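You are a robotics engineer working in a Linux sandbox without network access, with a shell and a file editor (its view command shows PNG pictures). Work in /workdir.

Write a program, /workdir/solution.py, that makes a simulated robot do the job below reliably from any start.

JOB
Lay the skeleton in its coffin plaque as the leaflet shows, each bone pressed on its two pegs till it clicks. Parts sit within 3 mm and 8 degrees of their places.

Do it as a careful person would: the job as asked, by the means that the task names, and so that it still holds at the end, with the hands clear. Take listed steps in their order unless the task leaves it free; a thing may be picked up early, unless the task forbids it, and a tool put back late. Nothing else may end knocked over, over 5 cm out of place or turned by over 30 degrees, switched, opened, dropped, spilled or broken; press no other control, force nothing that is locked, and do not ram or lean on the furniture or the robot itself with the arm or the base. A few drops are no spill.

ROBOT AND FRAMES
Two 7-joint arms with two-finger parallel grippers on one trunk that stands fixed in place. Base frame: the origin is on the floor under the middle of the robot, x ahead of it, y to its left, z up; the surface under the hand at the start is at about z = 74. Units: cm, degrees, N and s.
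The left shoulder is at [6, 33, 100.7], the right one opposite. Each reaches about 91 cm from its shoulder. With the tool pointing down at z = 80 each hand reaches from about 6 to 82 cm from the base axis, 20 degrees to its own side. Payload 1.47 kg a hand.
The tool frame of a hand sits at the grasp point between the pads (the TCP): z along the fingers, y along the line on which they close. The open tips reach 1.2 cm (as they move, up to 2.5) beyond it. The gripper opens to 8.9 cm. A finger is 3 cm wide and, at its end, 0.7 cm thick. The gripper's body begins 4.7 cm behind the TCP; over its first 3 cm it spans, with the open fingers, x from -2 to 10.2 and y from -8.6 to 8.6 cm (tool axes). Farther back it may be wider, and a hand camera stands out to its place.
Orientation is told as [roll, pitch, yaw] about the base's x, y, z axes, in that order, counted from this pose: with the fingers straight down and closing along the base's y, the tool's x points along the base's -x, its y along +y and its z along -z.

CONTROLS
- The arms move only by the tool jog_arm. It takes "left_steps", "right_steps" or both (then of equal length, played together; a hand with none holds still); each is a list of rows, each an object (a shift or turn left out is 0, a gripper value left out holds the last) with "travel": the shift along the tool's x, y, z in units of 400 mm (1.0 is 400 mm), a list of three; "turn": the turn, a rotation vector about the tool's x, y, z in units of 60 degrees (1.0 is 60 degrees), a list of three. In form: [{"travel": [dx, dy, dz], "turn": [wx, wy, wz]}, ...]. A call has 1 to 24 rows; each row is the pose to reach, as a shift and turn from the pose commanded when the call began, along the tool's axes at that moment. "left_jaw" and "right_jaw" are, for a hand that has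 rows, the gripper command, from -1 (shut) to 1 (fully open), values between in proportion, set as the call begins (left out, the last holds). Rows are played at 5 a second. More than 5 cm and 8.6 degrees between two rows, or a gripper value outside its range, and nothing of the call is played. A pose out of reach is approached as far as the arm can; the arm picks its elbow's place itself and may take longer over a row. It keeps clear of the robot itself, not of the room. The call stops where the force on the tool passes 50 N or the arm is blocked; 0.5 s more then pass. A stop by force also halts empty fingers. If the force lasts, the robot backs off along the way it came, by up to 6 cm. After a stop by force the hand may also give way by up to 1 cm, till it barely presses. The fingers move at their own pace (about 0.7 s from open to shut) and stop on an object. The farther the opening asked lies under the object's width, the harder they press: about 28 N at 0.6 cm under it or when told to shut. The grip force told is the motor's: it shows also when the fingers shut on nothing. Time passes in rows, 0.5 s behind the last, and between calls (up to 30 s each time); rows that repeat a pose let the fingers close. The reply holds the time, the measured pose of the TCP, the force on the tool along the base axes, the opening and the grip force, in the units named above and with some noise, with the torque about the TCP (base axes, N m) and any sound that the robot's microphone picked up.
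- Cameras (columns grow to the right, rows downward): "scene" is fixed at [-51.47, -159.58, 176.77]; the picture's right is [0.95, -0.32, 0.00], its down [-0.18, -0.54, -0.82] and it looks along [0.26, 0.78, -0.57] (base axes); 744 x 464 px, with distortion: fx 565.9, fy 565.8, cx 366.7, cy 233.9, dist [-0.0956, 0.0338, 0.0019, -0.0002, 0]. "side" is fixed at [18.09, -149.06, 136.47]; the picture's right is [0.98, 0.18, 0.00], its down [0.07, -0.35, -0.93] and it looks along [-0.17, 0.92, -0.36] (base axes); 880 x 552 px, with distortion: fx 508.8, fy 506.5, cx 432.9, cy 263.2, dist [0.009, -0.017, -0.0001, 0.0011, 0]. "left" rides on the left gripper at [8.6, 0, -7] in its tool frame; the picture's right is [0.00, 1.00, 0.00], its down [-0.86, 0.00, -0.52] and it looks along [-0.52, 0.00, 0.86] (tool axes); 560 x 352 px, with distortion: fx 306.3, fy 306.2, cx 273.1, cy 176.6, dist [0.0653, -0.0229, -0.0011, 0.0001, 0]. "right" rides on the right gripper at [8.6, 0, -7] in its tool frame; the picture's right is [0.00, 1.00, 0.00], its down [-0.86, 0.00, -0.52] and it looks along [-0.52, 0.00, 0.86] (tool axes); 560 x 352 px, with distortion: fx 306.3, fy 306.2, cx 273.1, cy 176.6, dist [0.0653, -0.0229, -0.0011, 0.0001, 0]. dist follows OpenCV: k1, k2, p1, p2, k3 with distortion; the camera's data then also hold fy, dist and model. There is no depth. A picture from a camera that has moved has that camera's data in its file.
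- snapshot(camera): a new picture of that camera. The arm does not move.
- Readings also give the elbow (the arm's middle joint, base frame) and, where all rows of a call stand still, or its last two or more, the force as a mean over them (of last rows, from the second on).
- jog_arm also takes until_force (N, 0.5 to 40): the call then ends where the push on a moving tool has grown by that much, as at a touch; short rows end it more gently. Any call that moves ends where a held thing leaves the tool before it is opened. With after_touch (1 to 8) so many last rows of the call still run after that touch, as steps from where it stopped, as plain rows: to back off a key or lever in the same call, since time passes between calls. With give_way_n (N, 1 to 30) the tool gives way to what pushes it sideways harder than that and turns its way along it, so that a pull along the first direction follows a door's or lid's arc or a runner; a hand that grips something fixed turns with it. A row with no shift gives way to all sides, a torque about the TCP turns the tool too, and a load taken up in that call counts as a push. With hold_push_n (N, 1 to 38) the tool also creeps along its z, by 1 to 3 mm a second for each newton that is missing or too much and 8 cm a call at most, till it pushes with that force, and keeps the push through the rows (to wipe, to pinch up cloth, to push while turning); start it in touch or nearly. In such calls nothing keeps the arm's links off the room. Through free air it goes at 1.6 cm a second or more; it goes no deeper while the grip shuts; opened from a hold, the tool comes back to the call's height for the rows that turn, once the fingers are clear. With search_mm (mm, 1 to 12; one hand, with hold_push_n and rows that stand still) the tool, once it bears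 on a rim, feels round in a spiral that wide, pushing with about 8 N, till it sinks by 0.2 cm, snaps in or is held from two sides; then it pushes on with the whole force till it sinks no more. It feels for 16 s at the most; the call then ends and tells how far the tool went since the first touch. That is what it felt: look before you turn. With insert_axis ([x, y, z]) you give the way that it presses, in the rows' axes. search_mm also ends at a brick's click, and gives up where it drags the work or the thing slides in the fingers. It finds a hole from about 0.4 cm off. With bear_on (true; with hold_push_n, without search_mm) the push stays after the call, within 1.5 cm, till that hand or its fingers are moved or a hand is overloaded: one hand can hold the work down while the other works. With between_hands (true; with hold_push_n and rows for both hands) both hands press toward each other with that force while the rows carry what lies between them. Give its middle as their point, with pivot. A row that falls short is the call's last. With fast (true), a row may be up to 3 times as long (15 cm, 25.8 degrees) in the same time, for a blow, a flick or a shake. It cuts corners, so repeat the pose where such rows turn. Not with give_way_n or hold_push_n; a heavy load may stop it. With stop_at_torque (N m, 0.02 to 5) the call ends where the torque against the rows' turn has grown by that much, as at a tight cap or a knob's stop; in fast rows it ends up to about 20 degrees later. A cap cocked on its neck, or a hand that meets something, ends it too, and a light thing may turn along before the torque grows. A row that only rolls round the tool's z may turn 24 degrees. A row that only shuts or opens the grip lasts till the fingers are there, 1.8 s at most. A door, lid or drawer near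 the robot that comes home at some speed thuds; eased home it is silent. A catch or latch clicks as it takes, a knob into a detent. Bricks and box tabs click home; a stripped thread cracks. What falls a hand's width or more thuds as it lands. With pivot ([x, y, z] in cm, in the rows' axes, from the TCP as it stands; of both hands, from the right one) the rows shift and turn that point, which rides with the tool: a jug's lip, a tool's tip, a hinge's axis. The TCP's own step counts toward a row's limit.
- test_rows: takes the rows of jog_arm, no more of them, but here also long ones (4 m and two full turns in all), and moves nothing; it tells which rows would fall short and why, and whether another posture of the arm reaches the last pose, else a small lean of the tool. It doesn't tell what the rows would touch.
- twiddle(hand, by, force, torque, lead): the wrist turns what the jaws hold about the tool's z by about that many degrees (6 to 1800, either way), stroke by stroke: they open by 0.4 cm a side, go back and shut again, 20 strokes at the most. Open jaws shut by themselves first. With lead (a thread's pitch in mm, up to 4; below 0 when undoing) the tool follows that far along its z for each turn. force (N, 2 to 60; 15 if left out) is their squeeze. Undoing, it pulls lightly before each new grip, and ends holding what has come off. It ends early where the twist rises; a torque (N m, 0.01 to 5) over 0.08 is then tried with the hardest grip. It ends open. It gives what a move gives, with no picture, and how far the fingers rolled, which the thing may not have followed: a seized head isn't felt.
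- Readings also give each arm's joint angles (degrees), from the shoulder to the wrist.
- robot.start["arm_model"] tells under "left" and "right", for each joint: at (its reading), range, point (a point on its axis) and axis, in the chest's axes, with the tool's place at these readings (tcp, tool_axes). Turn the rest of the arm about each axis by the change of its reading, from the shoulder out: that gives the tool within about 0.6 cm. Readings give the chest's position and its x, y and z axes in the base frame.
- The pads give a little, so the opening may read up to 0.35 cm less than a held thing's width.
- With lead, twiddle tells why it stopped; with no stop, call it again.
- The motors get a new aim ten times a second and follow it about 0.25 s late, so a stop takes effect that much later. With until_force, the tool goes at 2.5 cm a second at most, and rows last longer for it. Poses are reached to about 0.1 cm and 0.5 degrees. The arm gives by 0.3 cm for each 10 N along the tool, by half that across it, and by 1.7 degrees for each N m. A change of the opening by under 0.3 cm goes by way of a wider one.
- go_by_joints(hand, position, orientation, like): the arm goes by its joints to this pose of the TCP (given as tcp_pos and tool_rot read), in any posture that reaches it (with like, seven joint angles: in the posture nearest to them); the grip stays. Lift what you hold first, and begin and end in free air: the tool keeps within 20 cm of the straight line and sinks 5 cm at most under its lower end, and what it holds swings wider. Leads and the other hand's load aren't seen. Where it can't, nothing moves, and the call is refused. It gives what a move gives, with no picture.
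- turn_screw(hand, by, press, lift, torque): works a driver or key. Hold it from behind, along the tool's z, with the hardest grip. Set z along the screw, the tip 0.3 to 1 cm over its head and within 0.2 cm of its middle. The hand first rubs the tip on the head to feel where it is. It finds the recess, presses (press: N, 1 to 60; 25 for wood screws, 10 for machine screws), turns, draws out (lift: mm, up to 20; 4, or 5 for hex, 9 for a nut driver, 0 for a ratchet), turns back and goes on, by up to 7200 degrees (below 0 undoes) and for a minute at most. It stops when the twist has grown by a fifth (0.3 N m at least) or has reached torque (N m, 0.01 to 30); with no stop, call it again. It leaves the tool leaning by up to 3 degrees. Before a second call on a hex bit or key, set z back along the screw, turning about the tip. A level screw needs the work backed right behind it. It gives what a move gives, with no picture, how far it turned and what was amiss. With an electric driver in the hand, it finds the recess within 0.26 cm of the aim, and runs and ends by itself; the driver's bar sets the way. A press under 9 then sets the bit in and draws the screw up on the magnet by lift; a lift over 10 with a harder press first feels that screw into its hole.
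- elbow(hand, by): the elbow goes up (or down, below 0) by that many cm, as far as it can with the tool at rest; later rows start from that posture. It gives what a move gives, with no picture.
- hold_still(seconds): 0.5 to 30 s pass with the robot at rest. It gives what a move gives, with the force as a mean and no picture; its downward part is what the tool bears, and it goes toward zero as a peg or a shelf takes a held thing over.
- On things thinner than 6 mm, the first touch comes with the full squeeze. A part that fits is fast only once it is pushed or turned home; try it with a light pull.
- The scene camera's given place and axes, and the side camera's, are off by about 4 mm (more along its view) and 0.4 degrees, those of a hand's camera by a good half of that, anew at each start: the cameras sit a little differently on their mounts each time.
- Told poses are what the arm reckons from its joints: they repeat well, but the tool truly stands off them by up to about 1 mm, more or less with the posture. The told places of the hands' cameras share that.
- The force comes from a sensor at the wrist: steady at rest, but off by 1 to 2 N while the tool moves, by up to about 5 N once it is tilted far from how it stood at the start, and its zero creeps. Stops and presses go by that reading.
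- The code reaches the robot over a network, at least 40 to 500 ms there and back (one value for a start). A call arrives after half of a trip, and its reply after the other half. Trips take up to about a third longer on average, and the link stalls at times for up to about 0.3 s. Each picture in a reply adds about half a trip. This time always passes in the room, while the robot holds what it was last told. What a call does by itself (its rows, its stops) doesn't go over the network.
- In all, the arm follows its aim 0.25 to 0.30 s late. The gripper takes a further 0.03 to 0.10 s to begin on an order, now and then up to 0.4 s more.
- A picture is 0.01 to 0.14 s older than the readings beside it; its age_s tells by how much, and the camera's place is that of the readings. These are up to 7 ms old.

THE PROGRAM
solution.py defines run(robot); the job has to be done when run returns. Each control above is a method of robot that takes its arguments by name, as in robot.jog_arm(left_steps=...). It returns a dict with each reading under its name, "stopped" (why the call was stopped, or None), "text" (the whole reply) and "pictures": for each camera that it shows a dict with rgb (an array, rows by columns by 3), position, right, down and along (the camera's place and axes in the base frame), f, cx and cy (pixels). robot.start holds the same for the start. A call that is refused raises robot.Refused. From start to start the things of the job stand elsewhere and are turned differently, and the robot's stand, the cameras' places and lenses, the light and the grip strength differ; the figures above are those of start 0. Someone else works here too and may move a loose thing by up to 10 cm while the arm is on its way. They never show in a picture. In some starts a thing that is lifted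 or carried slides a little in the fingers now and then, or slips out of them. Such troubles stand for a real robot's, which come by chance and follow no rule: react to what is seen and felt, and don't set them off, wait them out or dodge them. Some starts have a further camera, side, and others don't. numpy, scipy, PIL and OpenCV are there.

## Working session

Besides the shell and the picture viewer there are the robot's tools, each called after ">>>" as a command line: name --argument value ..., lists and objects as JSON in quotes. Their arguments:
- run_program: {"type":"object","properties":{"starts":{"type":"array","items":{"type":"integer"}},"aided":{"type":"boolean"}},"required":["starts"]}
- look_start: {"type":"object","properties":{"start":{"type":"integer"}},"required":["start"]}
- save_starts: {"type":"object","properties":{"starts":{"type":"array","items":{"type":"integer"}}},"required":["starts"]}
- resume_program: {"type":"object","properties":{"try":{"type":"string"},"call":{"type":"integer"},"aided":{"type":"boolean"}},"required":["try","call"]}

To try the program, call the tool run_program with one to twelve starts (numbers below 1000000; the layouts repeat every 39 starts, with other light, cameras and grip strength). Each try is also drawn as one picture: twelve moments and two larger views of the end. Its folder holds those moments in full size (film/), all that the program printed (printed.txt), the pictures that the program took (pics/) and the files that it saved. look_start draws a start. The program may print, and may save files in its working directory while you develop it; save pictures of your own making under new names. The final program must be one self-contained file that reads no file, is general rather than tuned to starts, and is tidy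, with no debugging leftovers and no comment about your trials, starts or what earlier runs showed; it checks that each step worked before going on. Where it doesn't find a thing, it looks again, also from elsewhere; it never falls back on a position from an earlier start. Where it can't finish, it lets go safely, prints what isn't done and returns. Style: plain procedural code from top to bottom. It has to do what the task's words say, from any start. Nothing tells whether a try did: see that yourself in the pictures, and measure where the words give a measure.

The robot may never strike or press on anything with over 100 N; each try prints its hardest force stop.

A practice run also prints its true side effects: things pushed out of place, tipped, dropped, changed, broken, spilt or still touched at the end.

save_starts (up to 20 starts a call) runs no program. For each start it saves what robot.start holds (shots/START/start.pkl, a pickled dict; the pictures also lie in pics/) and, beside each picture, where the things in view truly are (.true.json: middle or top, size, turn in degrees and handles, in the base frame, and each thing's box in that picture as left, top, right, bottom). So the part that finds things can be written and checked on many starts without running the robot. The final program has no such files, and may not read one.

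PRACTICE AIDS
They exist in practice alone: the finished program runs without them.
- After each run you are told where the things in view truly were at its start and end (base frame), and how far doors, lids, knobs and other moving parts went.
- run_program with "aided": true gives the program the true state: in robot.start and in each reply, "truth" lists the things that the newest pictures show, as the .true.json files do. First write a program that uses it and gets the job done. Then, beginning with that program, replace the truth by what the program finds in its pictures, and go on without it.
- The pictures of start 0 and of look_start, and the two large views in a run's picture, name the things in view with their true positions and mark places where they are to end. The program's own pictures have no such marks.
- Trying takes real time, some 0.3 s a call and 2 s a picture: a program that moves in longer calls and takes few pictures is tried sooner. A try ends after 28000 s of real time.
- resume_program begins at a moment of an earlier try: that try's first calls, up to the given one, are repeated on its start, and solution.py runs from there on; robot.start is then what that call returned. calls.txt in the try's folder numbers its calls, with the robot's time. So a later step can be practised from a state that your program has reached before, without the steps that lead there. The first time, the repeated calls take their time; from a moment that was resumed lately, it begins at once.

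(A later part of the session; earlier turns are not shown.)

>>> run_program --starts '[39,40,41,42,43,44,45,46,47,48,49,50]' --aided false

```text
start 39: the program ran to its end; ended at 812 s after 392 calls; force stops 0; side effects: none; picture: runs/017_start39/film.png
truly, at the start (base frame, cm): coffin plaque middle [67.9, 9.9, 75.0], turned -89.0 degrees; flat skeleton ribcage middle [65.1, -4.2, 74.5], turned 156.0 degrees; flat skeleton skull middle [64.1, -13.5, 74.5], turned -173.0 degrees; flat skeleton pelvis middle [81.6, -17.5, 74.5], turned 89.0 degrees; thigh bone middle [49.5, 15.8, 74.5], turned 135.0 degrees; thigh bone middle [59.4, -21.7, 74.5], turned 151.0 degrees; shin bone middle [49.9, 21.4, 74.5], turned 92.0 degrees; shin bone middle [57.3, -9.3, 74.5], turned 97.0 degrees; flat skeleton foot middle [69.9, 25.6, 74.5], turned -150.0 degrees; flat skeleton foot middle [59.6, 26.9, 74.5], turned -7.0 degrees; upper arm bone middle [57.9, 31.5, 74.5], turned 100.0 degrees; upper arm bone middle [48.6, -0.5, 74.5], turned 108.0 degrees; forearm bone middle [76.9, 38.5, 74.5], turned -150.0 degrees; forearm bone middle [73.6, -14.1, 74.5], turned 110.0 degrees; flat skeleton hand middle [64.5, 27.2, 74.5], turned -72.0 degrees; flat skeleton hand middle [66.9, -22.7, 74.5], turned 48.0 degrees
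truly, at the end (base frame, cm): coffin plaque middle [68.0, 9.9, 75.0], turned -89.0 degrees; flat skeleton ribcage middle [73.5, 10.0, 75.8], turned -90.0 degrees; flat skeleton skull middle [78.6, 10.1, 75.8], turned -89.0 degrees; flat skeleton pelvis middle [69.3, 9.9, 75.8], turned -89.0 degrees; thigh bone middle [65.2, 11.8, 75.8], turned 90.0 degrees; thigh bone middle [65.2, 8.0, 75.8], turned -89.0 degrees; shin bone middle [60.3, 11.7, 75.8], turned 91.0 degrees; shin bone middle [60.3, 7.9, 75.8], turned 91.0 degrees; flat skeleton foot middle [56.5, 7.9, 75.8], turned -89.0 degrees; flat skeleton foot middle [56.5, 11.7, 75.8], turned -89.0 degrees; upper arm bone middle [73.6, 15.3, 75.8], turned 90.0 degrees; upper arm bone middle [73.8, 4.7, 75.8], turned 91.0 degrees; forearm bone middle [69.9, 15.2, 75.8], turned -90.0 degrees; forearm bone middle [70.1, 4.7, 75.8], turned 91.0 degrees; flat skeleton hand middle [66.6, 15.2, 75.8], turned -89.0 degrees; flat skeleton hand middle [66.8, 4.6, 75.8], turned -90.0 degrees
All fifteen bones have clicked on their pegs.

start 40: the program ran to its end; ended at 703 s after 375 calls; force stops 0; side effects: none; picture: runs/017_start40/film.png
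truly, at the start (base frame, cm): coffin plaque middle [64.0, 6.9, 75.0], turned -86.0 degrees; flat skeleton ribcage middle [57.6, -19.4, 74.5], turned -91.0 degrees; flat skeleton skull middle [65.5, -12.2, 74.5], turned -151.0 degrees; flat skeleton pelvis middle [76.6, -16.2, 74.5], turned -87.0 degrees; thigh bone middle [57.1, -6.5, 74.5], turned -96.0 degrees; thigh bone middle [65.5, -24.7, 74.5], turned -15.0 degrees; shin bone middle [38.6, 12.7, 74.5], turned -177.0 degrees; shin bone middle [39.2, 1.1, 74.5], turned -36.0 degrees; flat skeleton foot middle [63.2, 22.3, 74.5], turned -142.0 degrees; flat skeleton foot middle [75.2, -24.9, 74.5], turned 114.0 degrees; upper arm bone middle [58.1, 32.8, 74.5], turned 171.0 degrees; upper arm bone middle [53.2, -13.0, 74.5], turned 92.0 degrees; forearm bone middle [51.4, 29.9, 74.5], turned 28.0 degrees; forearm bone middle [67.1, -6.0, 74.5], turned 44.0 degrees; flat skeleton hand middle [46.3, -14.0, 74.5], turned 109.0 degrees; flat skeleton hand middle [50.5, -23.1, 74.5], turned 88.0 degrees
truly, at the end (base frame, cm): coffin plaque middle [64.0, 6.9, 75.0], turned -87.0 degrees; flat skeleton ribcage middle [69.5, 7.2, 75.8], turned -87.0 degrees; flat skeleton skull middle [74.6, 7.5, 75.8], turned -86.0 degrees; flat skeleton pelvis middle [65.3, 7.0, 75.8], turned -86.0 degrees; thigh bone middle [61.3, 4.8, 75.8], turned -87.0 degrees; thigh bone middle [61.1, 8.6, 75.8], turned -86.0 degrees; shin bone middle [56.2, 8.3, 75.8], turned 94.0 degrees; shin bone middle [56.4, 4.5, 75.8], turned -87.0 degrees; flat skeleton foot middle [52.4, 8.1, 75.8], turned -87.0 degrees; flat skeleton foot middle [52.7, 4.3, 75.8], turned -86.0 degrees; upper arm bone middle [69.4, 12.5, 75.8], turned -87.0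 degrees; upper arm bone middle [70.0, 1.9, 75.8], turned 93.0 degrees; forearm bone middle [65.7, 12.3, 75.8], turned 93.0 degrees; forearm bone middle [66.3, 1.7, 75.8], turned 94.0 degrees; flat skeleton hand middle [63.0, 1.5, 75.8], turned -86.0 degrees; flat skeleton hand middle [62.4, 12.1, 75.8], turned -86.0 degrees
All fifteen bones have clicked on their pegs.

start 41: the program ran to its end; ended at 668 s after 367 calls; force stops 0; side effects: none; picture: runs/017_start41/film.png
truly, at the start (base frame, cm): coffin plaque middle [58.0, -1.4, 75.0], turned -86.0 degrees; flat skeleton ribcage middle [58.6, -17.1, 74.5], turned 169.0 degrees; flat skeleton skull middle [61.0, -33.4, 74.5], turned -89.0 degrees; flat skeleton pelvis middle [68.6, -28.6, 74.5], turned 16.0 degrees; thigh bone middle [36.0, -5.2, 74.5], turned -155.0 degrees; thigh bone middle [39.5, -24.9, 74.5], turned -179.0 degrees; shin bone middle [37.0, 15.3, 74.5], turned -119.0 degrees; shin bone middle [34.5, -13.0, 74.5], turned -166.0 degrees; flat skeleton foot middle [59.4, 15.2, 74.5], turned -155.0 degrees; flat skeleton foot middle [44.3, -14.6, 74.5], turned -1.0 degrees; upper arm bone middle [54.0, 29.0, 74.5], turned 72.0 degrees; upper arm bone middle [71.8, -17.2, 74.5], turned -102.0 degrees; forearm bone middle [65.5, 13.8, 74.5], turned -148.0 degrees; forearm bone middle [66.9, -22.3, 74.5], turned 164.0 degrees; flat skeleton hand middle [59.4, 24.1, 74.5], turned -132.0 degrees; flat skeleton hand middle [71.4, -23.0, 74.5], turned 103.0 degrees
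truly, at the end (base frame, cm): coffin plaque middle [58.0, -1.4, 75.0], turned -86.0 degrees; flat skeleton ribcage middle [63.5, -1.0, 75.8], turned -85.0 degrees; flat skeleton skull middle [68.6, -0.6, 75.8], turned -85.0 degrees; flat skeleton pelvis middle [59.3, -1.3, 75.8], turned -85.0 degrees; thigh bone middle [55.1, 0.3, 75.8], turned 95.0 degrees; thigh bone middle [55.4, -3.5, 75.8], turned -86.0 degrees; shin bone middle [50.2, -0.1, 75.8], turned 95.0 degrees; shin bone middle [50.5, -3.9, 75.8], turned 94.0 degrees; flat skeleton foot middle [46.5, -0.4, 75.8], turned -86.0 degrees; flat skeleton foot middle [46.7, -4.2, 75.8], turned -86.0 degrees; upper arm bone middle [63.3, 4.3, 75.8], turned 94.0 degrees; upper arm bone middle [64.1, -6.3, 75.8], turned -86.0 degrees; forearm bone middle [59.6, 4.0, 75.8], turned -85.0 degrees; forearm bone middle [60.4, -6.6, 75.8], turned 94.0 degrees; flat skeleton hand middle [56.3, 3.8, 75.8], turned -85.0 degrees; flat skeleton hand middle [57.1, -6.8, 75.8], turned -86.0 degrees
All fifteen bones have clicked on their pegs.

start 42: the program ran to its end; ended at 650 s after 383 calls; force stops 0; side effects: none; picture: runs/017_start42/film.png
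truly, at the start (base frame, cm): coffin plaque middle [59.4, -0.7, 75.0], turned -90.0 degrees; flat skeleton ribcage middle [74.5, -31.3, 74.5], turned 93.0 degrees; flat skeleton skull middle [68.9, -21.5, 74.5], turned 38.0 degrees; flat skeleton pelvis middle [62.6, -30.0, 74.5], turned 111.0 degrees; thigh bone middle [69.6, 17.6, 74.5], turned 85.0 degrees; thigh bone middle [39.8, -1.3, 74.5], turned -79.0 degrees; shin bone middle [63.5, 24.5, 74.5], turned 31.0 degrees; shin bone middle [46.5, -23.3, 74.5], turned 37.0 degrees; flat skeleton foot middle [64.5, 12.3, 74.5], turned -10.0 degrees; flat skeleton foot middle [38.3, -13.6, 74.5], turned -24.0 degrees; upper arm bone middle [38.6, 20.2, 74.5], turned 132.0 degrees; upper arm bone middle [61.7, -18.6, 74.5], turned -115.0 degrees; forearm bone middle [33.9, 3.3, 74.5], turned 68.0 degrees; forearm bone middle [49.3, 11.9, 74.5], turned 9.0 degrees; flat skeleton hand middle [79.8, 25.0, 74.5], turned 15.0 degrees; flat skeleton hand middle [54.9, -15.2, 74.5], turned -71.0 degrees
truly, at the end (base frame, cm): coffin plaque middle [59.4, -0.6, 75.0], turned -90.0 degrees; flat skeleton ribcage middle [64.9, -0.6, 75.8], turned -90.0 degrees; flat skeleton skull middle [70.0, -0.7, 75.8], turned -90.0 degrees; flat skeleton pelvis middle [60.7, -0.6, 75.8], turned -90.0 degrees; thigh bone middle [56.6, 1.3, 75.8], turned 90.0 degrees; thigh bone middle [56.6, -2.5, 75.8], turned -90.0 degrees; shin bone middle [51.7, 1.4, 75.8], turned 90.0 degrees; shin bone middle [51.7, -2.4, 75.8], turned 90.0 degrees; flat skeleton foot middle [47.9, 1.4, 75.8], turned -91.0 degrees; flat skeleton foot middle [47.9, -2.4, 75.8], turned -91.0 degrees; upper arm bone middle [65.1, 4.7, 75.8], turned 89.0 degrees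; upper arm bone middle [65.0, -5.9, 75.8], turned -91.0 degrees; forearm bone middle [61.3, -5.9, 75.8], turned 90.0 degrees; forearm bone middle [61.4, 4.7, 75.8], turned -91.0 degrees; flat skeleton hand middle [58.1, 4.7, 75.8], turned -91.0 degrees; flat skeleton hand middle [58.0, -5.9, 75.8], turned -91.0 degrees
All fifteen bones have clicked on their pegs.

start 43: the program ran to its end; ended at 742 s after 413 calls; force stops 0; side effects: none; picture: runs/017_start43/film.png
truly, at the start (base frame, cm): coffin plaque middle [58.9, 2.9, 75.0], turned -96.0 degrees; flat skeleton ribcage middle [35.7, -14.4, 74.5], turned -179.0 degrees; flat skeleton skull middle [51.8, -13.9, 74.5], turned -130.0 degrees; flat skeleton pelvis middle [65.8, -13.2, 74.5], turned -103.0 degrees; thigh bone middle [39.4, 0.9, 74.5], turned 104.0 degrees; thigh bone middle [69.4, -22.6, 74.5], turned -175.0 degrees; shin bone middle [65.6, 17.4, 74.5], turned 80.0 degrees; shin bone middle [44.1, -27.3, 74.5], turned -97.0 degrees; flat skeleton foot middle [57.3, 24.2, 74.5], turned 71.0 degrees; flat skeleton foot middle [44.1, 16.7, 74.5], turned 49.0 degrees; upper arm bone middle [54.6, 16.6, 74.5], turned -99.0 degrees; upper arm bone middle [69.0, -27.8, 74.5], turned -92.0 degrees; forearm bone middle [59.2, 32.4, 74.5], turned -105.0 degrees; forearm bone middle [71.8, -11.5, 74.5], turned 178.0 degrees; flat skeleton hand middle [52.5, 33.2, 74.5], turned -19.0 degrees; flat skeleton hand middle [58.4, -21.9, 74.5], turned -102.0 degrees
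truly, at the end (base frame, cm): coffin plaque middle [59.0, 2.9, 75.0], turned -96.0 degrees; flat skeleton ribcage middle [64.4, 2.3, 75.8], turned -96.0 degrees; flat skeleton skull middle [69.5, 1.8, 75.8], turned -96.0 degrees; flat skeleton pelvis middle [60.3, 2.8, 75.8], turned -96.0 degrees; thigh bone middle [56.0, 1.3, 75.8], turned 84.0 degrees; thigh bone middle [56.4, 5.1, 75.8], turned 84.0 degrees; shin bone middle [51.5, 5.6, 75.8], turned 83.0 degrees; shin bone middle [51.1, 1.8, 75.8], turned 84.0 degrees; flat skeleton foot middle [47.3, 2.3, 75.8], turned -96.0 degrees; flat skeleton foot middle [47.8, 6.0, 75.8], turned -97.0 degrees; upper arm bone middle [65.2, 7.6, 75.8], turned -96.0 degrees; upper arm bone middle [64.1, -3.0, 75.8], turned -97.0 degrees; forearm bone middle [61.5, 8.0, 75.8], turned -96.0 degrees; forearm bone middle [60.4, -2.6, 75.8], turned -96.0 degrees; flat skeleton hand middle [58.2, 8.3, 75.8], turned -96.0 degrees; flat skeleton hand middle [57.1, -2.2, 75.8], turned -96.0 degrees
All fifteen bones have clicked on their pegs.

start 44: the program ran to its end; ended at 642 s after 375 calls; force stops 0; side effects: none; picture: runs/017_start44/film.png
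truly, at the start (base frame, cm): coffin plaque middle [65.3, -4.0, 75.0], turned -91.0 degrees; flat skeleton ribcage middle [40.0, -12.9, 74.5], turned 171.0 degrees; flat skeleton skull middle [69.4, -18.7, 74.5], turned 145.0 degrees; flat skeleton pelvis middle [71.9, -33.4, 74.5], turned -145.0 degrees; thigh bone middle [63.4, 14.8, 74.5], turned 92.0 degrees; thigh bone middle [46.2, -34.3, 74.5], turned -93.0 degrees; shin bone middle [61.6, 8.4, 74.5], turned -97.0 degrees; shin bone middle [63.5, -35.6, 74.5], turned -103.0 degrees; flat skeleton foot middle [53.4, 12.5, 74.5], turned -57.0 degrees; flat skeleton foot middle [55.0, -34.5, 74.5], turned 3.0 degrees; upper arm bone middle [44.5, 17.3, 74.5], turned -54.0 degrees; upper arm bone middle [41.0, -21.6, 74.5], turned -106.0 degrees; forearm bone middle [41.3, -0.8, 74.5], turned -127.0 degrees; forearm bone middle [53.1, -20.3, 74.5], turned 64.0 degrees; flat skeleton hand middle [47.9, -2.4, 74.5], turned -147.0 degrees; flat skeleton hand middle [82.6, -38.4, 74.5], turned 51.0 degrees
truly, at the end (base frame, cm): coffin plaque middle [65.3, -4.0, 75.0], turned -91.0 degrees; flat skeleton ribcage middle [70.8, -4.1, 75.8], turned -91.0 degrees; flat skeleton skull middle [75.9, -4.2, 75.8], turned -91.0 degrees; flat skeleton pelvis middle [66.6, -4.1, 75.8], turned -91.0 degrees; thigh bone middle [62.5, -2.1, 75.8], turned 90.0 degrees; thigh bone middle [62.5, -5.9, 75.8], turned -91.0 degrees; shin bone middle [57.6, -2.0, 75.8], turned -91.0 degrees; shin bone middle [57.6, -5.8, 75.8], turned -91.0 degrees; flat skeleton foot middle [53.8, -2.0, 75.8], turned -91.0 degrees; flat skeleton foot middle [53.8, -5.8, 75.8], turned -91.0 degrees; upper arm bone middle [71.0, 1.2, 75.8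], turned -91.0 degrees; upper arm bone middle [70.9, -9.4, 75.8], turned -90.0 degrees; forearm bone middle [67.3, 1.2, 75.8], turned -91.0 degrees; forearm bone middle [67.2, -9.4, 75.8], turned 90.0 degrees; flat skeleton hand middle [64.0, 1.3, 75.8], turned -91.0 degrees; flat skeleton hand middle [63.9, -9.3, 75.8], turned -91.0 degrees
All fifteen bones have clicked on their pegs.

start 45: the program ran to its end; ended at 785 s after 438 calls; force stops 0; side effects: none; picture: runs/017_start45/film.png
truly, at the start (base frame, cm): coffin plaque middle [60.1, -1.2, 75.0], turned -87.0 degrees; flat skeleton ribcage middle [36.6, -9.3, 74.5], turned -70.0 degrees; flat skeleton skull middle [48.2, -24.9, 74.5], turned 35.0 degrees; flat skeleton pelvis middle [60.2, -32.4, 74.5], turned -155.0 degrees; thigh bone middle [40.8, 4.9, 74.5], turned 166.0 degrees; thigh bone middle [55.6, -19.9, 74.5], turned -123.0 degrees; shin bone middle [53.2, 13.7, 74.5], turned 111.0 degrees; shin bone middle [44.6, 17.2, 74.5], turned -52.0 degrees; flat skeleton foot middle [57.3, 25.6, 74.5], turned 133.0 degrees; flat skeleton foot middle [33.9, -29.9, 74.5], turned 112.0 degrees; upper arm bone middle [71.9, 17.2, 74.5], turned -5.0 degrees; upper arm bone middle [47.6, -14.1, 74.5], turned -1.0 degrees; forearm bone middle [65.1, 21.9, 74.5], turned -114.0 degrees; forearm bone middle [69.2, -16.1, 74.5], turned -61.0 degrees; flat skeleton hand middle [48.5, 28.7, 74.5], turned -87.0 degrees; flat skeleton hand middle [67.2, -28.7, 74.5], turned 112.0 degrees
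truly, at the end (base frame, cm): coffin plaque middle [59.9, -1.3, 75.0], turned -86.0 degrees; flat skeleton ribcage middle [65.4, -0.9, 75.8], turned -87.0 degrees; flat skeleton skull middle [70.5, -0.6, 75.8], turned -86.0 degrees; flat skeleton pelvis middle [61.2, -1.2, 75.8], turned -86.0 degrees; thigh bone middle [57.0, 0.4, 75.8], turned 94.0 degrees; thigh bone middle [57.3, -3.4, 75.8], turned -86.0 degrees; shin bone middle [52.1, 0.1, 75.8], turned 93.0 degrees; shin bone middle [52.4, -3.7, 75.8], turned -86.0 degrees; flat skeleton foot middle [48.4, -0.1, 75.8], turned -86.0 degrees; flat skeleton foot middle [48.6, -3.9, 75.8], turned -87.0 degrees; upper arm bone middle [65.3, 4.4, 75.8], turned -86.0 degrees; upper arm bone middle [66.0, -6.2, 75.8], turned -86.0 degrees; forearm bone middle [61.6, 4.1, 75.8], turned -86.0 degrees; forearm bone middle [62.3, -6.4, 75.8], turned -86.0 degrees; flat skeleton hand middle [58.3, 3.9, 75.8], turned -86.0 degrees; flat skeleton hand middle [59.0, -6.6, 75.8], turned -85.0 degrees
All fifteen bones have clicked on their pegs.

start 46: the program ran to its end; ended at 1693 s after 690 calls; force stops 0; side effects: none; picture: runs/017_start46/film.png
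truly, at the start (base frame, cm): coffin plaque middle [64.0, -1.0, 75.0], turned -90.0 degrees; flat skeleton ribcage middle [38.1, -18.0, 74.5], turned 98.0 degrees; flat skeleton skull middle [53.1, -24.0, 74.5], turned 72.0 degrees; flat skeleton pelvis middle [70.5, -16.6, 74.5], turned 104.0 degrees; thigh bone middle [39.2, -7.8, 74.5], turned -106.0 degrees; thigh bone middle [86.7, -30.8, 74.5], turned 114.0 degrees; shin bone middle [71.9, 22.7, 74.5], turned 63.0 degrees; shin bone middle [58.6, -15.5, 74.5], turned 109.0 degrees; flat skeleton foot middle [66.4, 12.2, 74.5], turned -25.0 degrees; flat skeleton foot middle [38.3, -25.8, 74.5], turned 120.0 degrees; upper arm bone middle [44.1, 9.3, 74.5], turned -7.0 degrees; upper arm bone middle [43.1, 0.3, 74.5], turned 70.0 degrees; forearm bone middle [40.2, 17.6, 74.5], turned 11.0 degrees; forearm bone middle [53.8, -32.3, 74.5], turned -118.0 degrees; flat skeleton hand middle [51.2, 13.5, 74.5], turned -81.0 degrees; flat skeleton hand middle [76.0, -17.4, 74.5], turned -108.0 degrees
truly, at the end (base frame, cm): coffin plaque middle [61.0, -1.3, 75.0], turned -90.0 degrees; flat skeleton ribcage middle [66.5, -1.3, 75.8], turned -90.0 degrees; flat skeleton skull middle [71.6, -1.3, 75.8], turned -90.0 degrees; flat skeleton pelvis middle [62.3, -1.3, 75.8], turned -90.0 degrees; thigh bone middle [58.2, -3.2, 75.8], turned -90.0 degrees; thigh bone middle [58.2, 0.6, 75.8], turned 90.0 degrees; shin bone middle [53.3, 0.6, 75.8], turned 90.0 degrees; shin bone middle [53.3, -3.2, 75.8], turned 90.0 degrees; flat skeleton foot middle [49.5, 0.5, 75.8], turned -90.0 degrees; flat skeleton foot middle [49.5, -3.3, 75.8], turned -90.0 degrees; upper arm bone middle [66.7, 4.0, 75.8], turned 90.0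 degrees; upper arm bone middle [66.7, -6.6, 75.8], turned 90.0 degrees; forearm bone middle [63.0, 4.0, 75.8], turned 90.0 degrees; forearm bone middle [63.0, -6.6, 75.8], turned -90.0 degrees; flat skeleton hand middle [59.6, 4.0, 75.8], turned -90.0 degrees; flat skeleton hand middle [59.7, -6.6, 75.8], turned -90.0 degrees
All fifteen bones have clicked on their pegs.

start 47: the program ran to its end; ended at 864 s after 417 calls; force stops 0; side effects: none; picture: runs/017_start47/film.png
truly, at the start (base frame, cm): coffin plaque middle [65.4, 5.4, 75.0], turned -89.0 degrees; flat skeleton ribcage middle [75.6, -21.0, 74.5], turned 142.0 degrees; flat skeleton skull middle [60.3, -27.5, 74.5], turned -8.0 degrees; flat skeleton pelvis middle [71.3, -8.6, 74.5], turned -149.0 degrees; thigh bone middle [46.0, 4.4, 74.5], turned 108.0 degrees; thigh bone middle [55.8, -16.3, 74.5], turned 114.0 degrees; shin bone middle [59.4, 17.6, 74.5], turned -92.0 degrees; shin bone middle [62.6, -16.8, 74.5], turned 1.0 degrees; flat skeleton foot middle [67.0, 31.5, 74.5], turned -98.0 degrees; flat skeleton foot middle [74.5, -14.2, 74.5], turned 1.0 degrees; upper arm bone middle [53.3, 28.2, 74.5], turned 94.0 degrees; upper arm bone middle [36.2, -13.4, 74.5], turned -131.0 degrees; forearm bone middle [71.2, 18.3, 74.5], turned -149.0 degrees; forearm bone middle [49.7, -9.7, 74.5], turned -24.0 degrees; flat skeleton hand middle [63.3, -10.0, 74.5], turned 49.0 degrees; flat skeleton hand middle [56.7, -8.3, 74.5], turned -118.0 degrees
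truly, at the end (base frame, cm): coffin plaque middle [65.5, 5.4, 75.0], turned -89.0 degrees; flat skeleton ribcage middle [71.0, 5.5, 75.8], turned -89.0 degrees; flat skeleton skull middle [76.1, 5.5, 75.8], turned -89.0 degrees; flat skeleton pelvis middle [66.8, 5.4, 75.8], turned -90.0 degrees; thigh bone middle [62.7, 3.5, 75.8], turned 91.0 degrees; thigh bone middle [62.7, 7.3, 75.8], turned 91.0 degrees; shin bone middle [57.8, 7.3, 75.8], turned -90.0 degrees; shin bone middle [57.8, 3.5, 75.8], turned -90.0 degrees; flat skeleton foot middle [54.0, 7.2, 75.8], turned -89.0 degrees; flat skeleton foot middle [54.0, 3.4, 75.8], turned -90.0 degrees; upper arm bone middle [71.1, 10.8, 75.8], turned 91.0 degrees; upper arm bone middle [71.2, 0.2, 75.8], turned -90.0 degrees; forearm bone middle [67.4, 10.7, 75.8], turned -89.0 degrees; forearm bone middle [67.5, 0.1, 75.8], turned 90.0 degrees; flat skeleton hand middle [64.1, 10.7, 75.8], turned -90.0 degrees; flat skeleton hand middle [64.2, 0.1, 75.8], turned -90.0 degrees
All fifteen bones have clicked on their pegs.

start 48: the program ran to its end; ended at 600 s after 359 calls; force stops 0; side effects: none; picture: runs/017_start48/film.png
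truly, at the start (base frame, cm): coffin plaque middle [59.2, -5.2, 75.0], turned -89.0 degrees; flat skeleton ribcage middle [58.6, -32.6, 74.5], turned -85.0 degrees; flat skeleton skull middle [34.2, -25.6, 74.5], turned 27.0 degrees; flat skeleton pelvis middle [65.7, -23.8, 74.5], turned 67.0 degrees; thigh bone middle [70.6, 20.2, 74.5], turned -64.0 degrees; thigh bone middle [71.0, -29.9, 74.5], turned 90.0 degrees; shin bone middle [38.9, -12.5, 74.5], turned 136.0 degrees; shin bone middle [50.3, -30.2, 74.5], turned 28.0 degrees; flat skeleton foot middle [49.8, 15.6, 74.5], turned -138.0 degrees; flat skeleton foot middle [38.6, -4.2, 74.5], turned 143.0 degrees; upper arm bone middle [65.5, 11.7, 74.5], turned -4.0 degrees; upper arm bone middle [53.6, -21.1, 74.5], turned 5.0 degrees; forearm bone middle [48.7, 8.9, 74.5], turned -145.0 degrees; forearm bone middle [59.6, -20.0, 74.5], turned 40.0 degrees; flat skeleton hand middle [61.8, 21.4, 74.5], turned 31.0 degrees; flat skeleton hand middle [45.1, -24.7, 74.5], turned 139.0 degrees
truly, at the end (base frame, cm): coffin plaque middle [59.3, -5.3, 75.0], turned -89.0 degrees; flat skeleton ribcage middle [64.8, -5.2, 75.8], turned -89.0 degrees; flat skeleton skull middle [69.9, -5.1, 75.8], turned -89.0 degrees; flat skeleton pelvis middle [60.6, -5.3, 75.8], turned -89.0 degrees; thigh bone middle [56.4, -3.5, 75.8], turned -88.0 degrees; thigh bone middle [56.5, -7.3, 75.8], turned 91.0 degrees; shin bone middle [51.6, -7.4, 75.8], turned 91.0 degrees; shin bone middle [51.5, -3.6, 75.8], turned 91.0 degrees; flat skeleton foot middle [47.8, -3.7, 75.8], turned -90.0 degrees; flat skeleton foot middle [47.9, -7.5, 75.8], turned -89.0 degrees; upper arm bone middle [64.9, 0.1, 75.8], turned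 91.0 degrees; upper arm bone middle [65.1, -10.5, 75.8], turned 91.0 degrees; forearm bone middle [61.2, 0.0, 75.8], turned 91.0 degrees; forearm bone middle [61.4, -10.6, 75.8], turned 91.0 degrees; flat skeleton hand middle [57.8, -0.1, 75.8], turned -88.0 degrees; flat skeleton hand middle [58.1, -10.7, 75.8], turned -89.0 degrees
All fifteen bones have clicked on their pegs.

start 49: the program ran to its end; ended at 797 s after 420 calls; force stops 0; side effects: none; picture: runs/017_start49/film.png
truly, at the start (base frame, cm): coffin plaque middle [70.0, 5.4, 75.0], turned -93.0 degrees; flat skeleton ribcage middle [68.0, -21.9, 74.5], turned -87.0 degrees; flat skeleton skull middle [47.1, -16.2, 74.5], turned -94.0 degrees; flat skeleton pelvis middle [75.4, -22.5, 74.5], turned 51.0 degrees; thigh bone middle [48.6, 4.1, 74.5], turned -179.0 degrees; thigh bone middle [77.2, -14.6, 74.5], turned -43.0 degrees; shin bone middle [79.6, 32.3, 74.5], turned 137.0 degrees; shin bone middle [66.0, -8.9, 74.5], turned 176.0 degrees; flat skeleton foot middle [53.2, 27.8, 74.5], turned 52.0 degrees; flat skeleton foot middle [57.8, -14.9, 74.5], turned -99.0 degrees; upper arm bone middle [61.5, 25.9, 74.5], turned -135.0 degrees; upper arm bone middle [56.8, -9.0, 74.5], turned -151.0 degrees; forearm bone middle [51.4, 21.0, 74.5], turned 127.0 degrees; forearm bone middle [85.9, -20.0, 74.5], turned -133.0 degrees; flat skeleton hand middle [73.1, 20.8, 74.5], turned -174.0 degrees; flat skeleton hand middle [59.4, -22.8, 74.5], turned -64.0 degrees
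truly, at the end (base frame, cm): coffin plaque middle [70.0, 5.4, 75.0], turned -93.0 degrees; flat skeleton ribcage middle [75.5, 5.1, 75.8], turned -93.0 degrees; flat skeleton skull middle [80.6, 4.8, 75.8], turned -93.0 degrees; flat skeleton pelvis middle [71.3, 5.3, 75.8], turned -93.0 degrees; thigh bone middle [67.1, 3.7, 75.8], turned -93.0 degrees; thigh bone middle [67.3, 7.5, 75.8], turned -94.0 degrees; shin bone middle [62.4, 7.7, 75.8], turned 87.0 degrees; shin bone middle [62.2, 4.0, 75.8], turned 87.0 degrees; flat skeleton foot middle [58.7, 8.0, 75.8], turned -93.0 degrees; flat skeleton foot middle [58.4, 4.2, 75.8], turned -93.0 degrees; upper arm bone middle [76.0, 10.4, 75.8], turned -93.0 degrees; upper arm bone middle [75.4, -0.2, 75.8], turned -94.0 degrees; forearm bone middle [72.3, 10.6, 75.8], turned 87.0 degrees; forearm bone middle [71.7, 0.0, 75.8], turned 87.0 degrees; flat skeleton hand middle [69.0, 10.8, 75.8], turned -94.0 degrees; flat skeleton hand middle [68.4, 0.2, 75.8], turned -93.0 degrees
All fifteen bones have clicked on their pegs.

start 50: the program ran to its end; ended at 667 s after 406 calls; force stops 0; side effects: none; picture: runs/017_start50/film.png
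truly, at the start (base frame, cm): coffin plaque middle [69.3, 8.7, 75.0], turned -92.0 degrees; flat skeleton ribcage middle [60.0, -14.2, 74.5], turned -112.0 degrees; flat skeleton skull middle [74.9, -22.9, 74.5], turned 64.0 degrees; flat skeleton pelvis middle [59.9, -22.5, 74.5], turned -83.0 degrees; thigh bone middle [49.2, 23.1, 74.5], turned -72.0 degrees; thigh bone middle [85.3, -23.7, 74.5], turned -37.0 degrees; shin bone middle [62.0, 23.7, 74.5], turned -77.0 degrees; shin bone middle [73.2, -15.6, 74.5], turned -61.0 degrees; flat skeleton foot middle [59.6, 37.2, 74.5], turned -148.0 degrees; flat skeleton foot middle [48.1, 9.3, 74.5], turned -144.0 degrees; upper arm bone middle [80.0, 32.3, 74.5], turned 50.0 degrees; upper arm bone middle [47.6, -6.6, 74.5], turned 78.0 degrees; forearm bone middle [68.3, 25.5, 74.5], turned 117.0 degrees; forearm bone middle [67.4, -12.6, 74.5], turned 125.0 degrees; flat skeleton hand middle [60.4, -5.2, 74.5], turned -169.0 degrees; flat skeleton hand middle [45.9, -16.8, 74.5], turned 137.0 degrees
truly, at the end (base frame, cm): coffin plaque middle [69.3, 8.7, 75.0], turned -92.0 degrees; flat skeleton ribcage middle [74.8, 8.5, 75.8], turned -92.0 degrees; flat skeleton skull middle [79.9, 8.3, 75.8], turned -92.0 degrees; flat skeleton pelvis middle [70.6, 8.6, 75.8], turned -92.0 degrees; thigh bone middle [66.6, 10.7, 75.8], turned -92.0 degrees; thigh bone middle [66.5, 6.9, 75.8], turned -92.0 degrees; shin bone middle [61.7, 10.8, 75.8], turned -92.0 degrees; shin bone middle [61.6, 7.1, 75.8], turned -92.0 degrees; flat skeleton foot middle [57.9, 11.0, 75.8], turned -92.0 degrees; flat skeleton foot middle [57.8, 7.2, 75.8], turned -92.0 degrees; upper arm bone middle [75.2, 13.8, 75.8], turned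 88.0 degrees; upper arm bone middle [74.8, 3.2, 75.8], turned 88.0 degrees; forearm bone middle [71.5, 13.9, 75.8], turned 87.0 degrees; forearm bone middle [71.1, 3.3, 75.8], turned 88.0 degrees; flat skeleton hand middle [67.8, 3.4, 75.8], turned -92.0 degrees; flat skeleton hand middle [68.2, 14.0, 75.8], turned -92.0 degrees
All fifteen bones have clicked on their pegs.
```

```bash
cd /workdir; ls runs/017_start46 runs/017_start46/film; head -c 1500 runs/017_start46/calls.txt; echo; cat runs/017_start46/printed.txt; cat stats.py | head -40
```

```text
runs/017_start46:
calls.txt
film
film.png
pics
printed.txt
solution.py

runs/017_start46/film:
00_0s.png
01_46s.png
02_82s.png
03_159s.png
04_266s.png
05_418s.png
06_575s.png
07_833s.png
08_978s.png
09_1205s.png
10_1415s.png
11_1693s.png
1 2.2 s jog_arm
2 6.2 s go_by_joints
3 8.5 s jog_arm
4 12.2 s go_by_joints
5 15.7 s jog_arm
6 16.1 s snapshot
7 18.3 s jog_arm
8 18.8 s snapshot
9 21.0 s jog_arm
10 21.4 s snapshot
11 23.7 s jog_arm
12 24.1 s snapshot
13 27.4 s jog_arm
14 28.9 s go_by_joints
15 31.4 s jog_arm
16 31.9 s snapshot
17 34.2 s jog_arm
18 34.6 s snapshot
19 36.8 s jog_arm
20 37.3 s snapshot
21 39.4 s jog_arm
22 39.8 s snapshot
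23 45.8 s jog_arm
24 46.3 s snapshot
25 50.9 s jog_arm
26 51.4 s snapshot
27 56.0 s jog_arm
28 57.3 s jog_arm
29 60.4 s jog_arm
30 61.6 s jog_arm
31 64.3 s jog_arm
32 68.5 s jog_arm
33 70.8 s go_by_joints
34 74.4 s jog_arm
35 74.8 s snapshot
36 77.3 s jog_arm
37 77.7 s snapshot
38 81.5 s jog_arm
39 82.0 s snapshot
40 86.6 s jog_arm
41 87.0 s snapshot
42 91.2 s jog_arm
43 92.4 s jog_arm
44 95.6 s jog_arm
45 96.9 s jog_arm
46 99.5 s jog_arm
47 99.9 s snapshot
48 121.3 s jog_arm
49 122.5 s go_by_joints
50 126.4 s jog_arm
51 126.8 s snapshot
52 131.4 s jog_arm
53 131.9 s snapshot
54 134.7 s jog_arm
55 135.9 s jog_arm
56 139.2 s jog_arm
57 140.4 s jog_arm
58 143.0 s jog_arm
59 143.4 s snapshot
60 145.9 s jog_arm
61 146.4 s snapshot
62 150.8 s jog_arm
63 151.3 s snapshot
64 155.9 s jog_arm
65 156.5 s snapshot
66 159.1 s jog_arm
67 160.2 s jog_arm
68 163.4 s jog_arm
69 164.8 s jog_arm
70 167.4 s jog_arm
71 167.8 s snapshot
72 193.0 s jog_arm
73 193.4 s snapshot
74 196.4 s jog_arm
75 200.4 s jog_arm
76 201.6 s jog_arm
77 204.1 s jog_arm
78 205.7 s jog_arm
79 206.2 s snapshot
80 208.1 
All fifteen bones have clicked on their pegs.
import json,glob,pickle,numpy as np
for s in range(39):
    try: d=pickle.load(open(f'shots/{s}/start.pkl','rb'))
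    except Exception as e: continue
    th={}
    for f in glob.glob(f'shots/{s}/pics/*.true.json'):
        for t in json.load(open(f))['things']:
            th[(t['name'],tuple(t['centre']))]=t
    pl=[t for t in th.values() if 'plaque' in t['name']][0]
    b=np.array([t['centre'] for t in th.values() if 'plaque' not in t['name']])
    D=np.linalg.norm(b[:,None,:2]-b[None,:,:2],axis=2)+np.eye(len(b))*99
    print(s,len(b),'pl',pl['centre'],pl['size'],pl['yaw'],'x',b[:,0].min(),b[:,0].max(),'y',b[:,1].min(),b[:,1].max(),'z',b[:,2].min(),b[:,2].max(),'dmin %.1f'%D.min(),list(d['pictures']),d['left_tcp_pos'],d['right_tcp_pos'], d['chest position'])
    sz={t['name']:t['size'] for t in th.values()}
    if s<4: print(sz)
```

View /workdir/runs/017_start46/film.png

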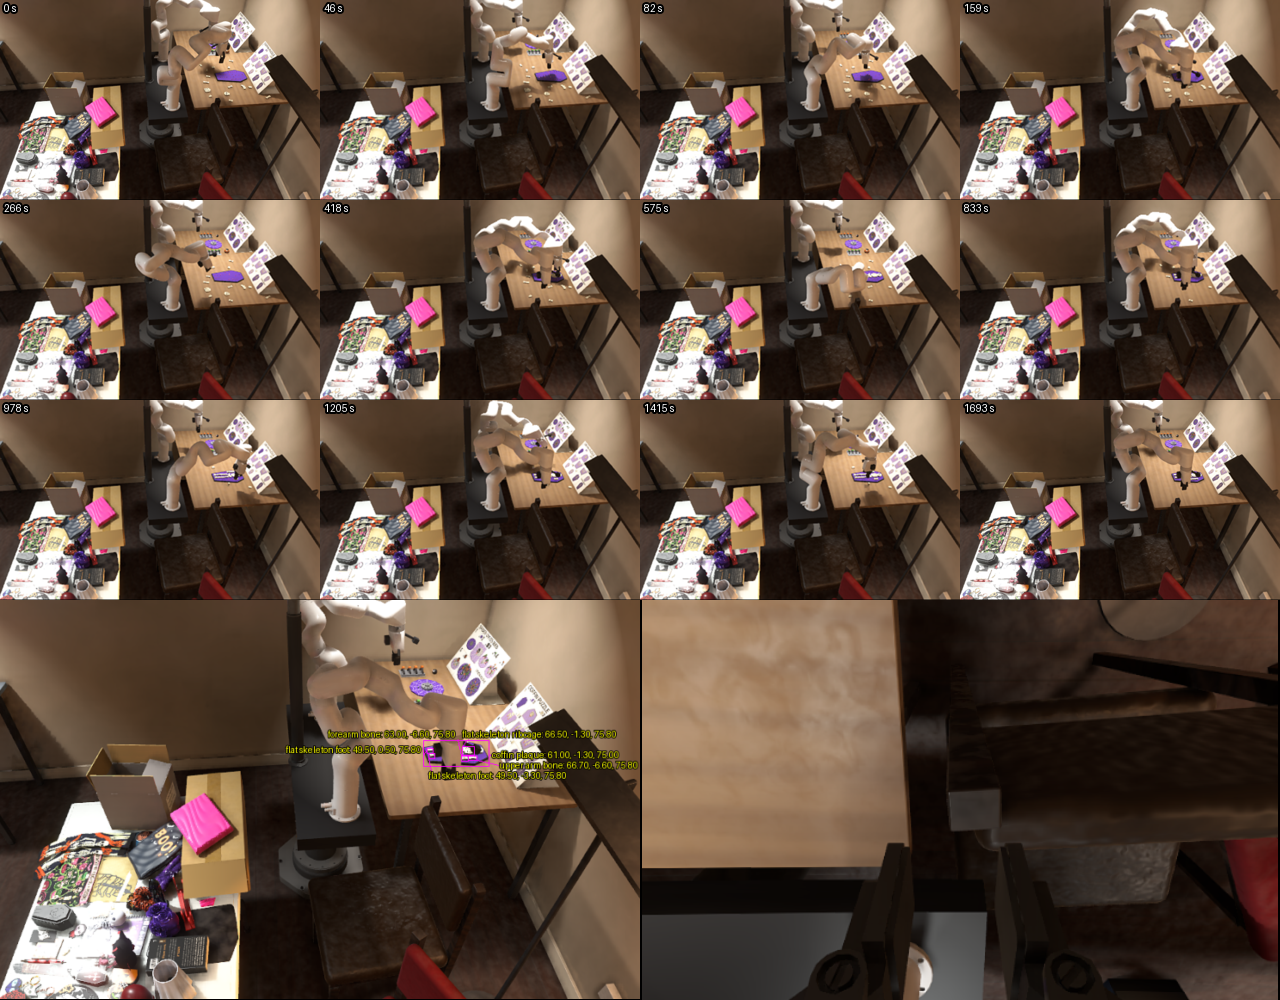

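```bash
cd /workdir; ls runs/017_start46/pics | wc -l; ls runs/017_start46/pics | head -8; cat > v/last.py <<'EOF'
import sys,glob,cv2,numpy as np,os
b=sys.argv[1]; tiles=[]
for r in sorted(glob.glob(f'/workdir/runs/{b}_start*'),key=lambda r:int(r.split('start')[1])):
    fs=sorted(glob.glob(r+'/pics/*.png'),key=lambda f:int(os.path.basename(f).split('_')[0]))
    im=cv2.imread(fs[-2])[10:300,140:410]
    im=cv2.resize(im,None,fx=1.25,fy=1.25,interpolation=cv2.INTER_CUBIC)
    cv2.putText(im,r.split('start')[1],(4,20),0,0.7,(0,255,0),2); tiles.append(im)
while len(tiles)%4: tiles.append(tiles[0]*0)
cv2.imwrite('/workdir/v/last.png',np.vstack([np.hstack(tiles[i:i+4]) for i in range(0,len(tiles),4)]))
EOF
python3 v/last.py 017
cat > v/contact.py <<'EOF'
import sys,glob,cv2,numpy as np,os
r=sys.argv[1]; a,b=int(sys.argv[2]),int(sys.argv[3]); tiles=[]
fs=sorted(glob.glob(f'/workdir/runs/{r}/pics/*.png'),key=lambda f:int(os.path.basename(f).split('_')[0]))
for f in fs[a:b]:
    im=cv2.resize(cv2.imread(f),(224,141),interpolation=cv2.INTER_AREA); cv2.putText(im,os.path.basename(f)[:-4],(2,12),0,0.4,(0,255,0),1); tiles.append(im)
while len(tiles)%7: tiles.append(tiles[0]*0)
cv2.imwrite('/workdir/v/contact.png',np.vstack([np.hstack(tiles[i:i+7]) for i in range(0,len(tiles),7)])); print(len(fs))
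EOF
python3 v/contact.py 017_start46 8 71
```

```text
382
000_left.json
000_left.png
000_right.json
000_right.png
000_scene.json
000_scene.png
000_side.json
000_side.png
191
```

View /workdir/v/last.png

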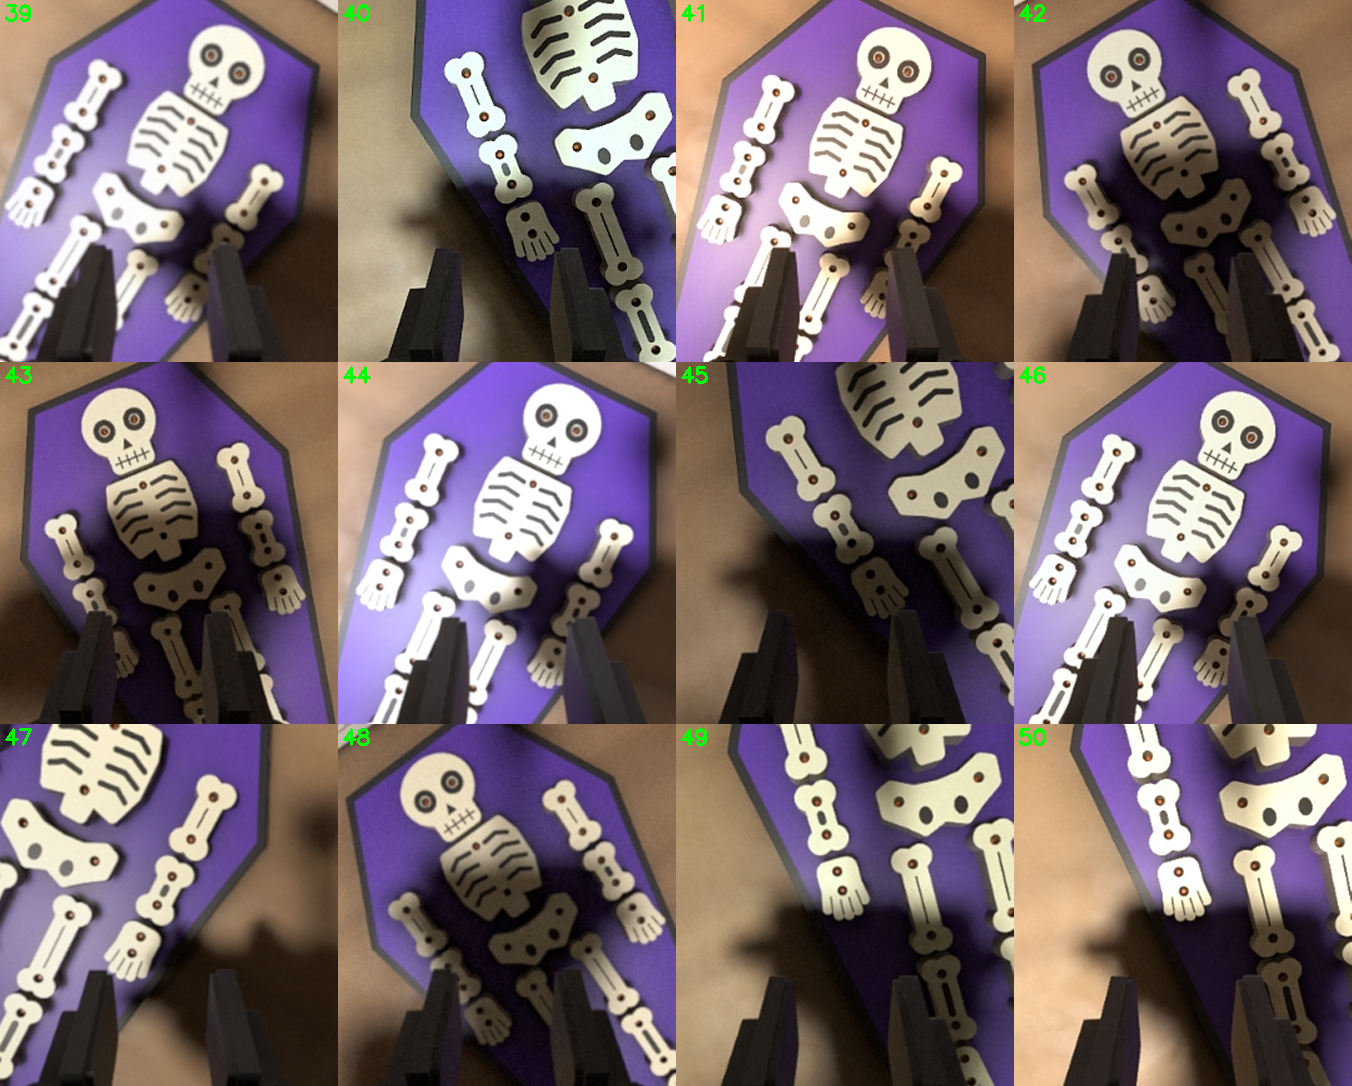

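View /workdir/v/contact.png

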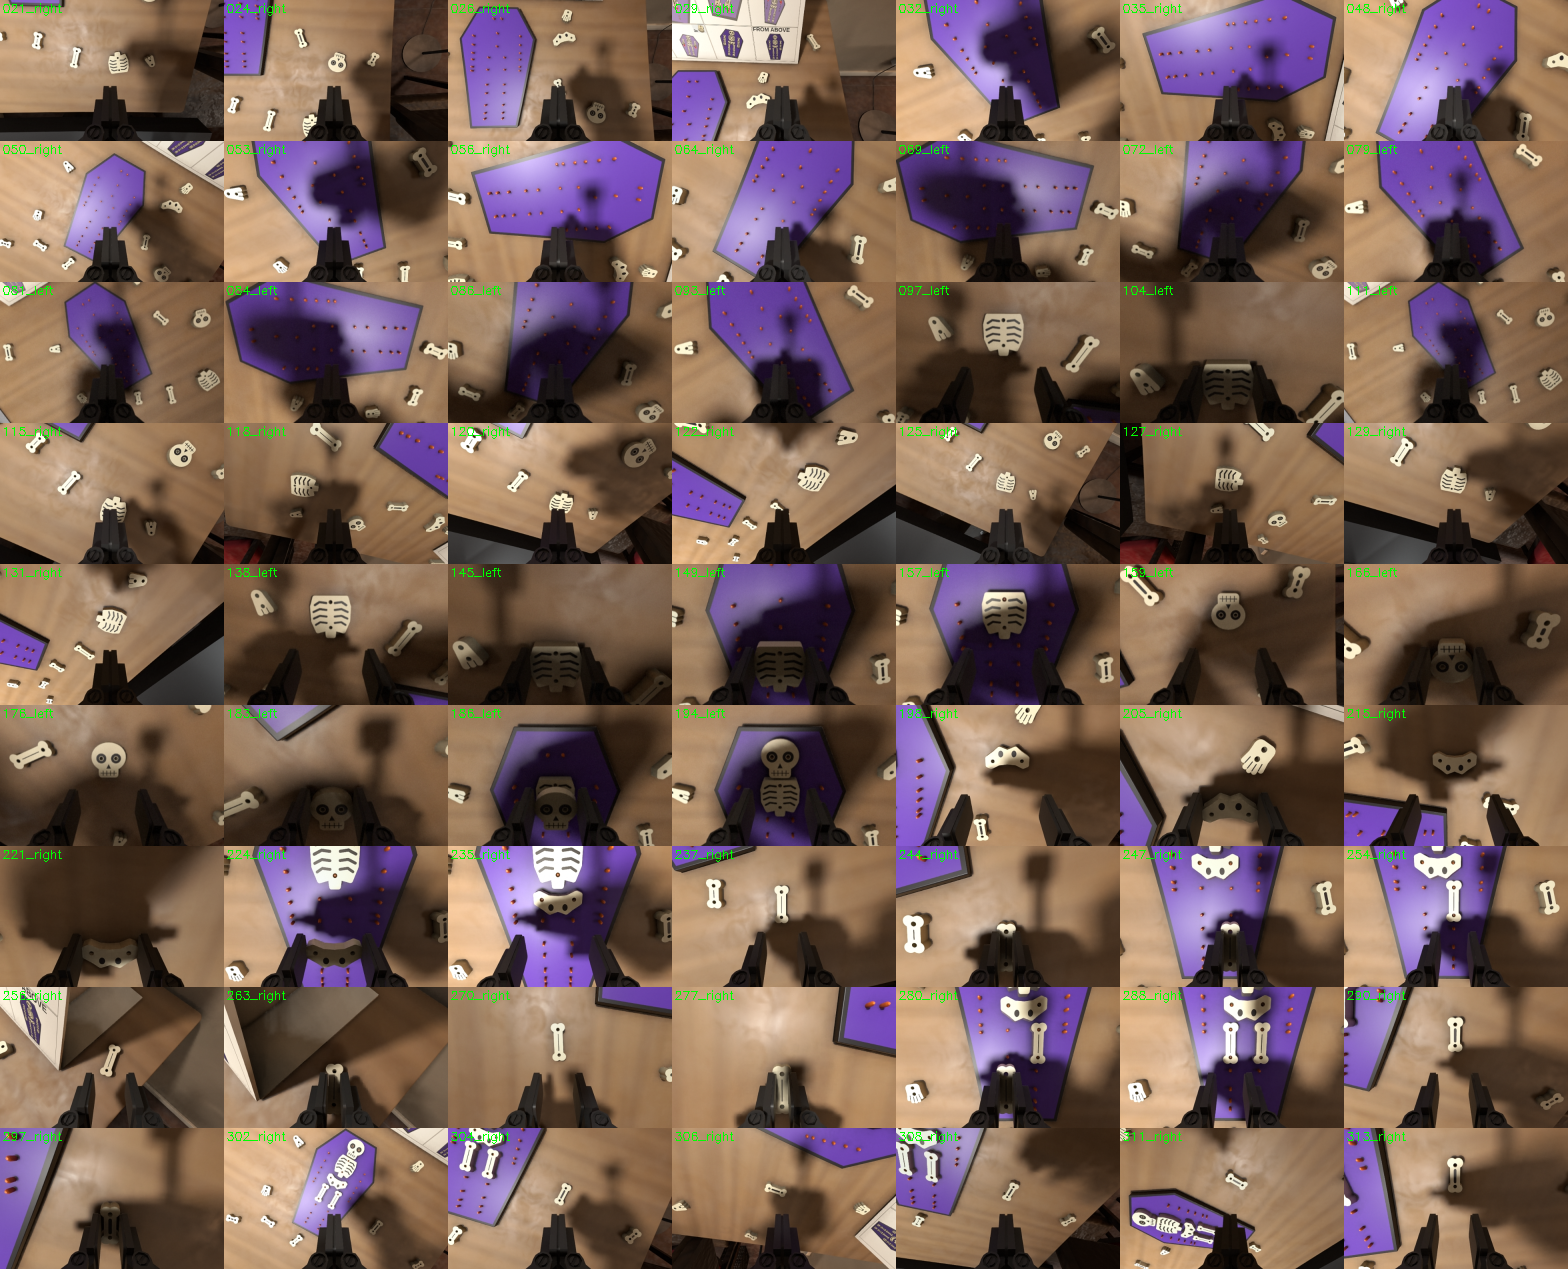

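```bash
cd /workdir; for s in 39 40 49; do ls runs/017_start$s/pics/*.png | tail -5 | xargs -n1 basename | tr '\n' ' '; echo; tail -9 runs/017_start$s/calls.txt | tr '\n' ';'; echo; done; python3 v/contact.py 017_start40 -7 1000
```

```text
422_right.png 425_right.png 433_right.png 435_right.png 437_right.png 
384 796.9 s jog_arm;385 798.6 s jog_arm;386 799.0 s snapshot;387 801.7 s jog_arm;388 802.1 s snapshot;389 804.9 s jog_arm;390 805.3 s snapshot;391 809.5 s jog_arm;392 811.5 s go_by_joints;
409_left.png 411_left.png 413_left.png 415_left.png 417_left.png 
367 688.7 s snapshot;368 691.4 s jog_arm;369 691.6 s snapshot;370 694.6 s jog_arm;371 694.9 s snapshot;372 697.1 s jog_arm;373 697.4 s snapshot;374 700.9 s jog_arm;375 702.4 s go_by_joints;
455_left.png 457_left.png 459_left.png 461_left.png 463_left.png 
412 784.4 s snapshot;413 786.9 s jog_arm;414 787.1 s snapshot;415 789.9 s jog_arm;416 790.1 s snapshot;417 792.0 s jog_arm;418 792.2 s snapshot;419 795.7 s jog_arm;420 797.2 s go_by_joints;
86
```

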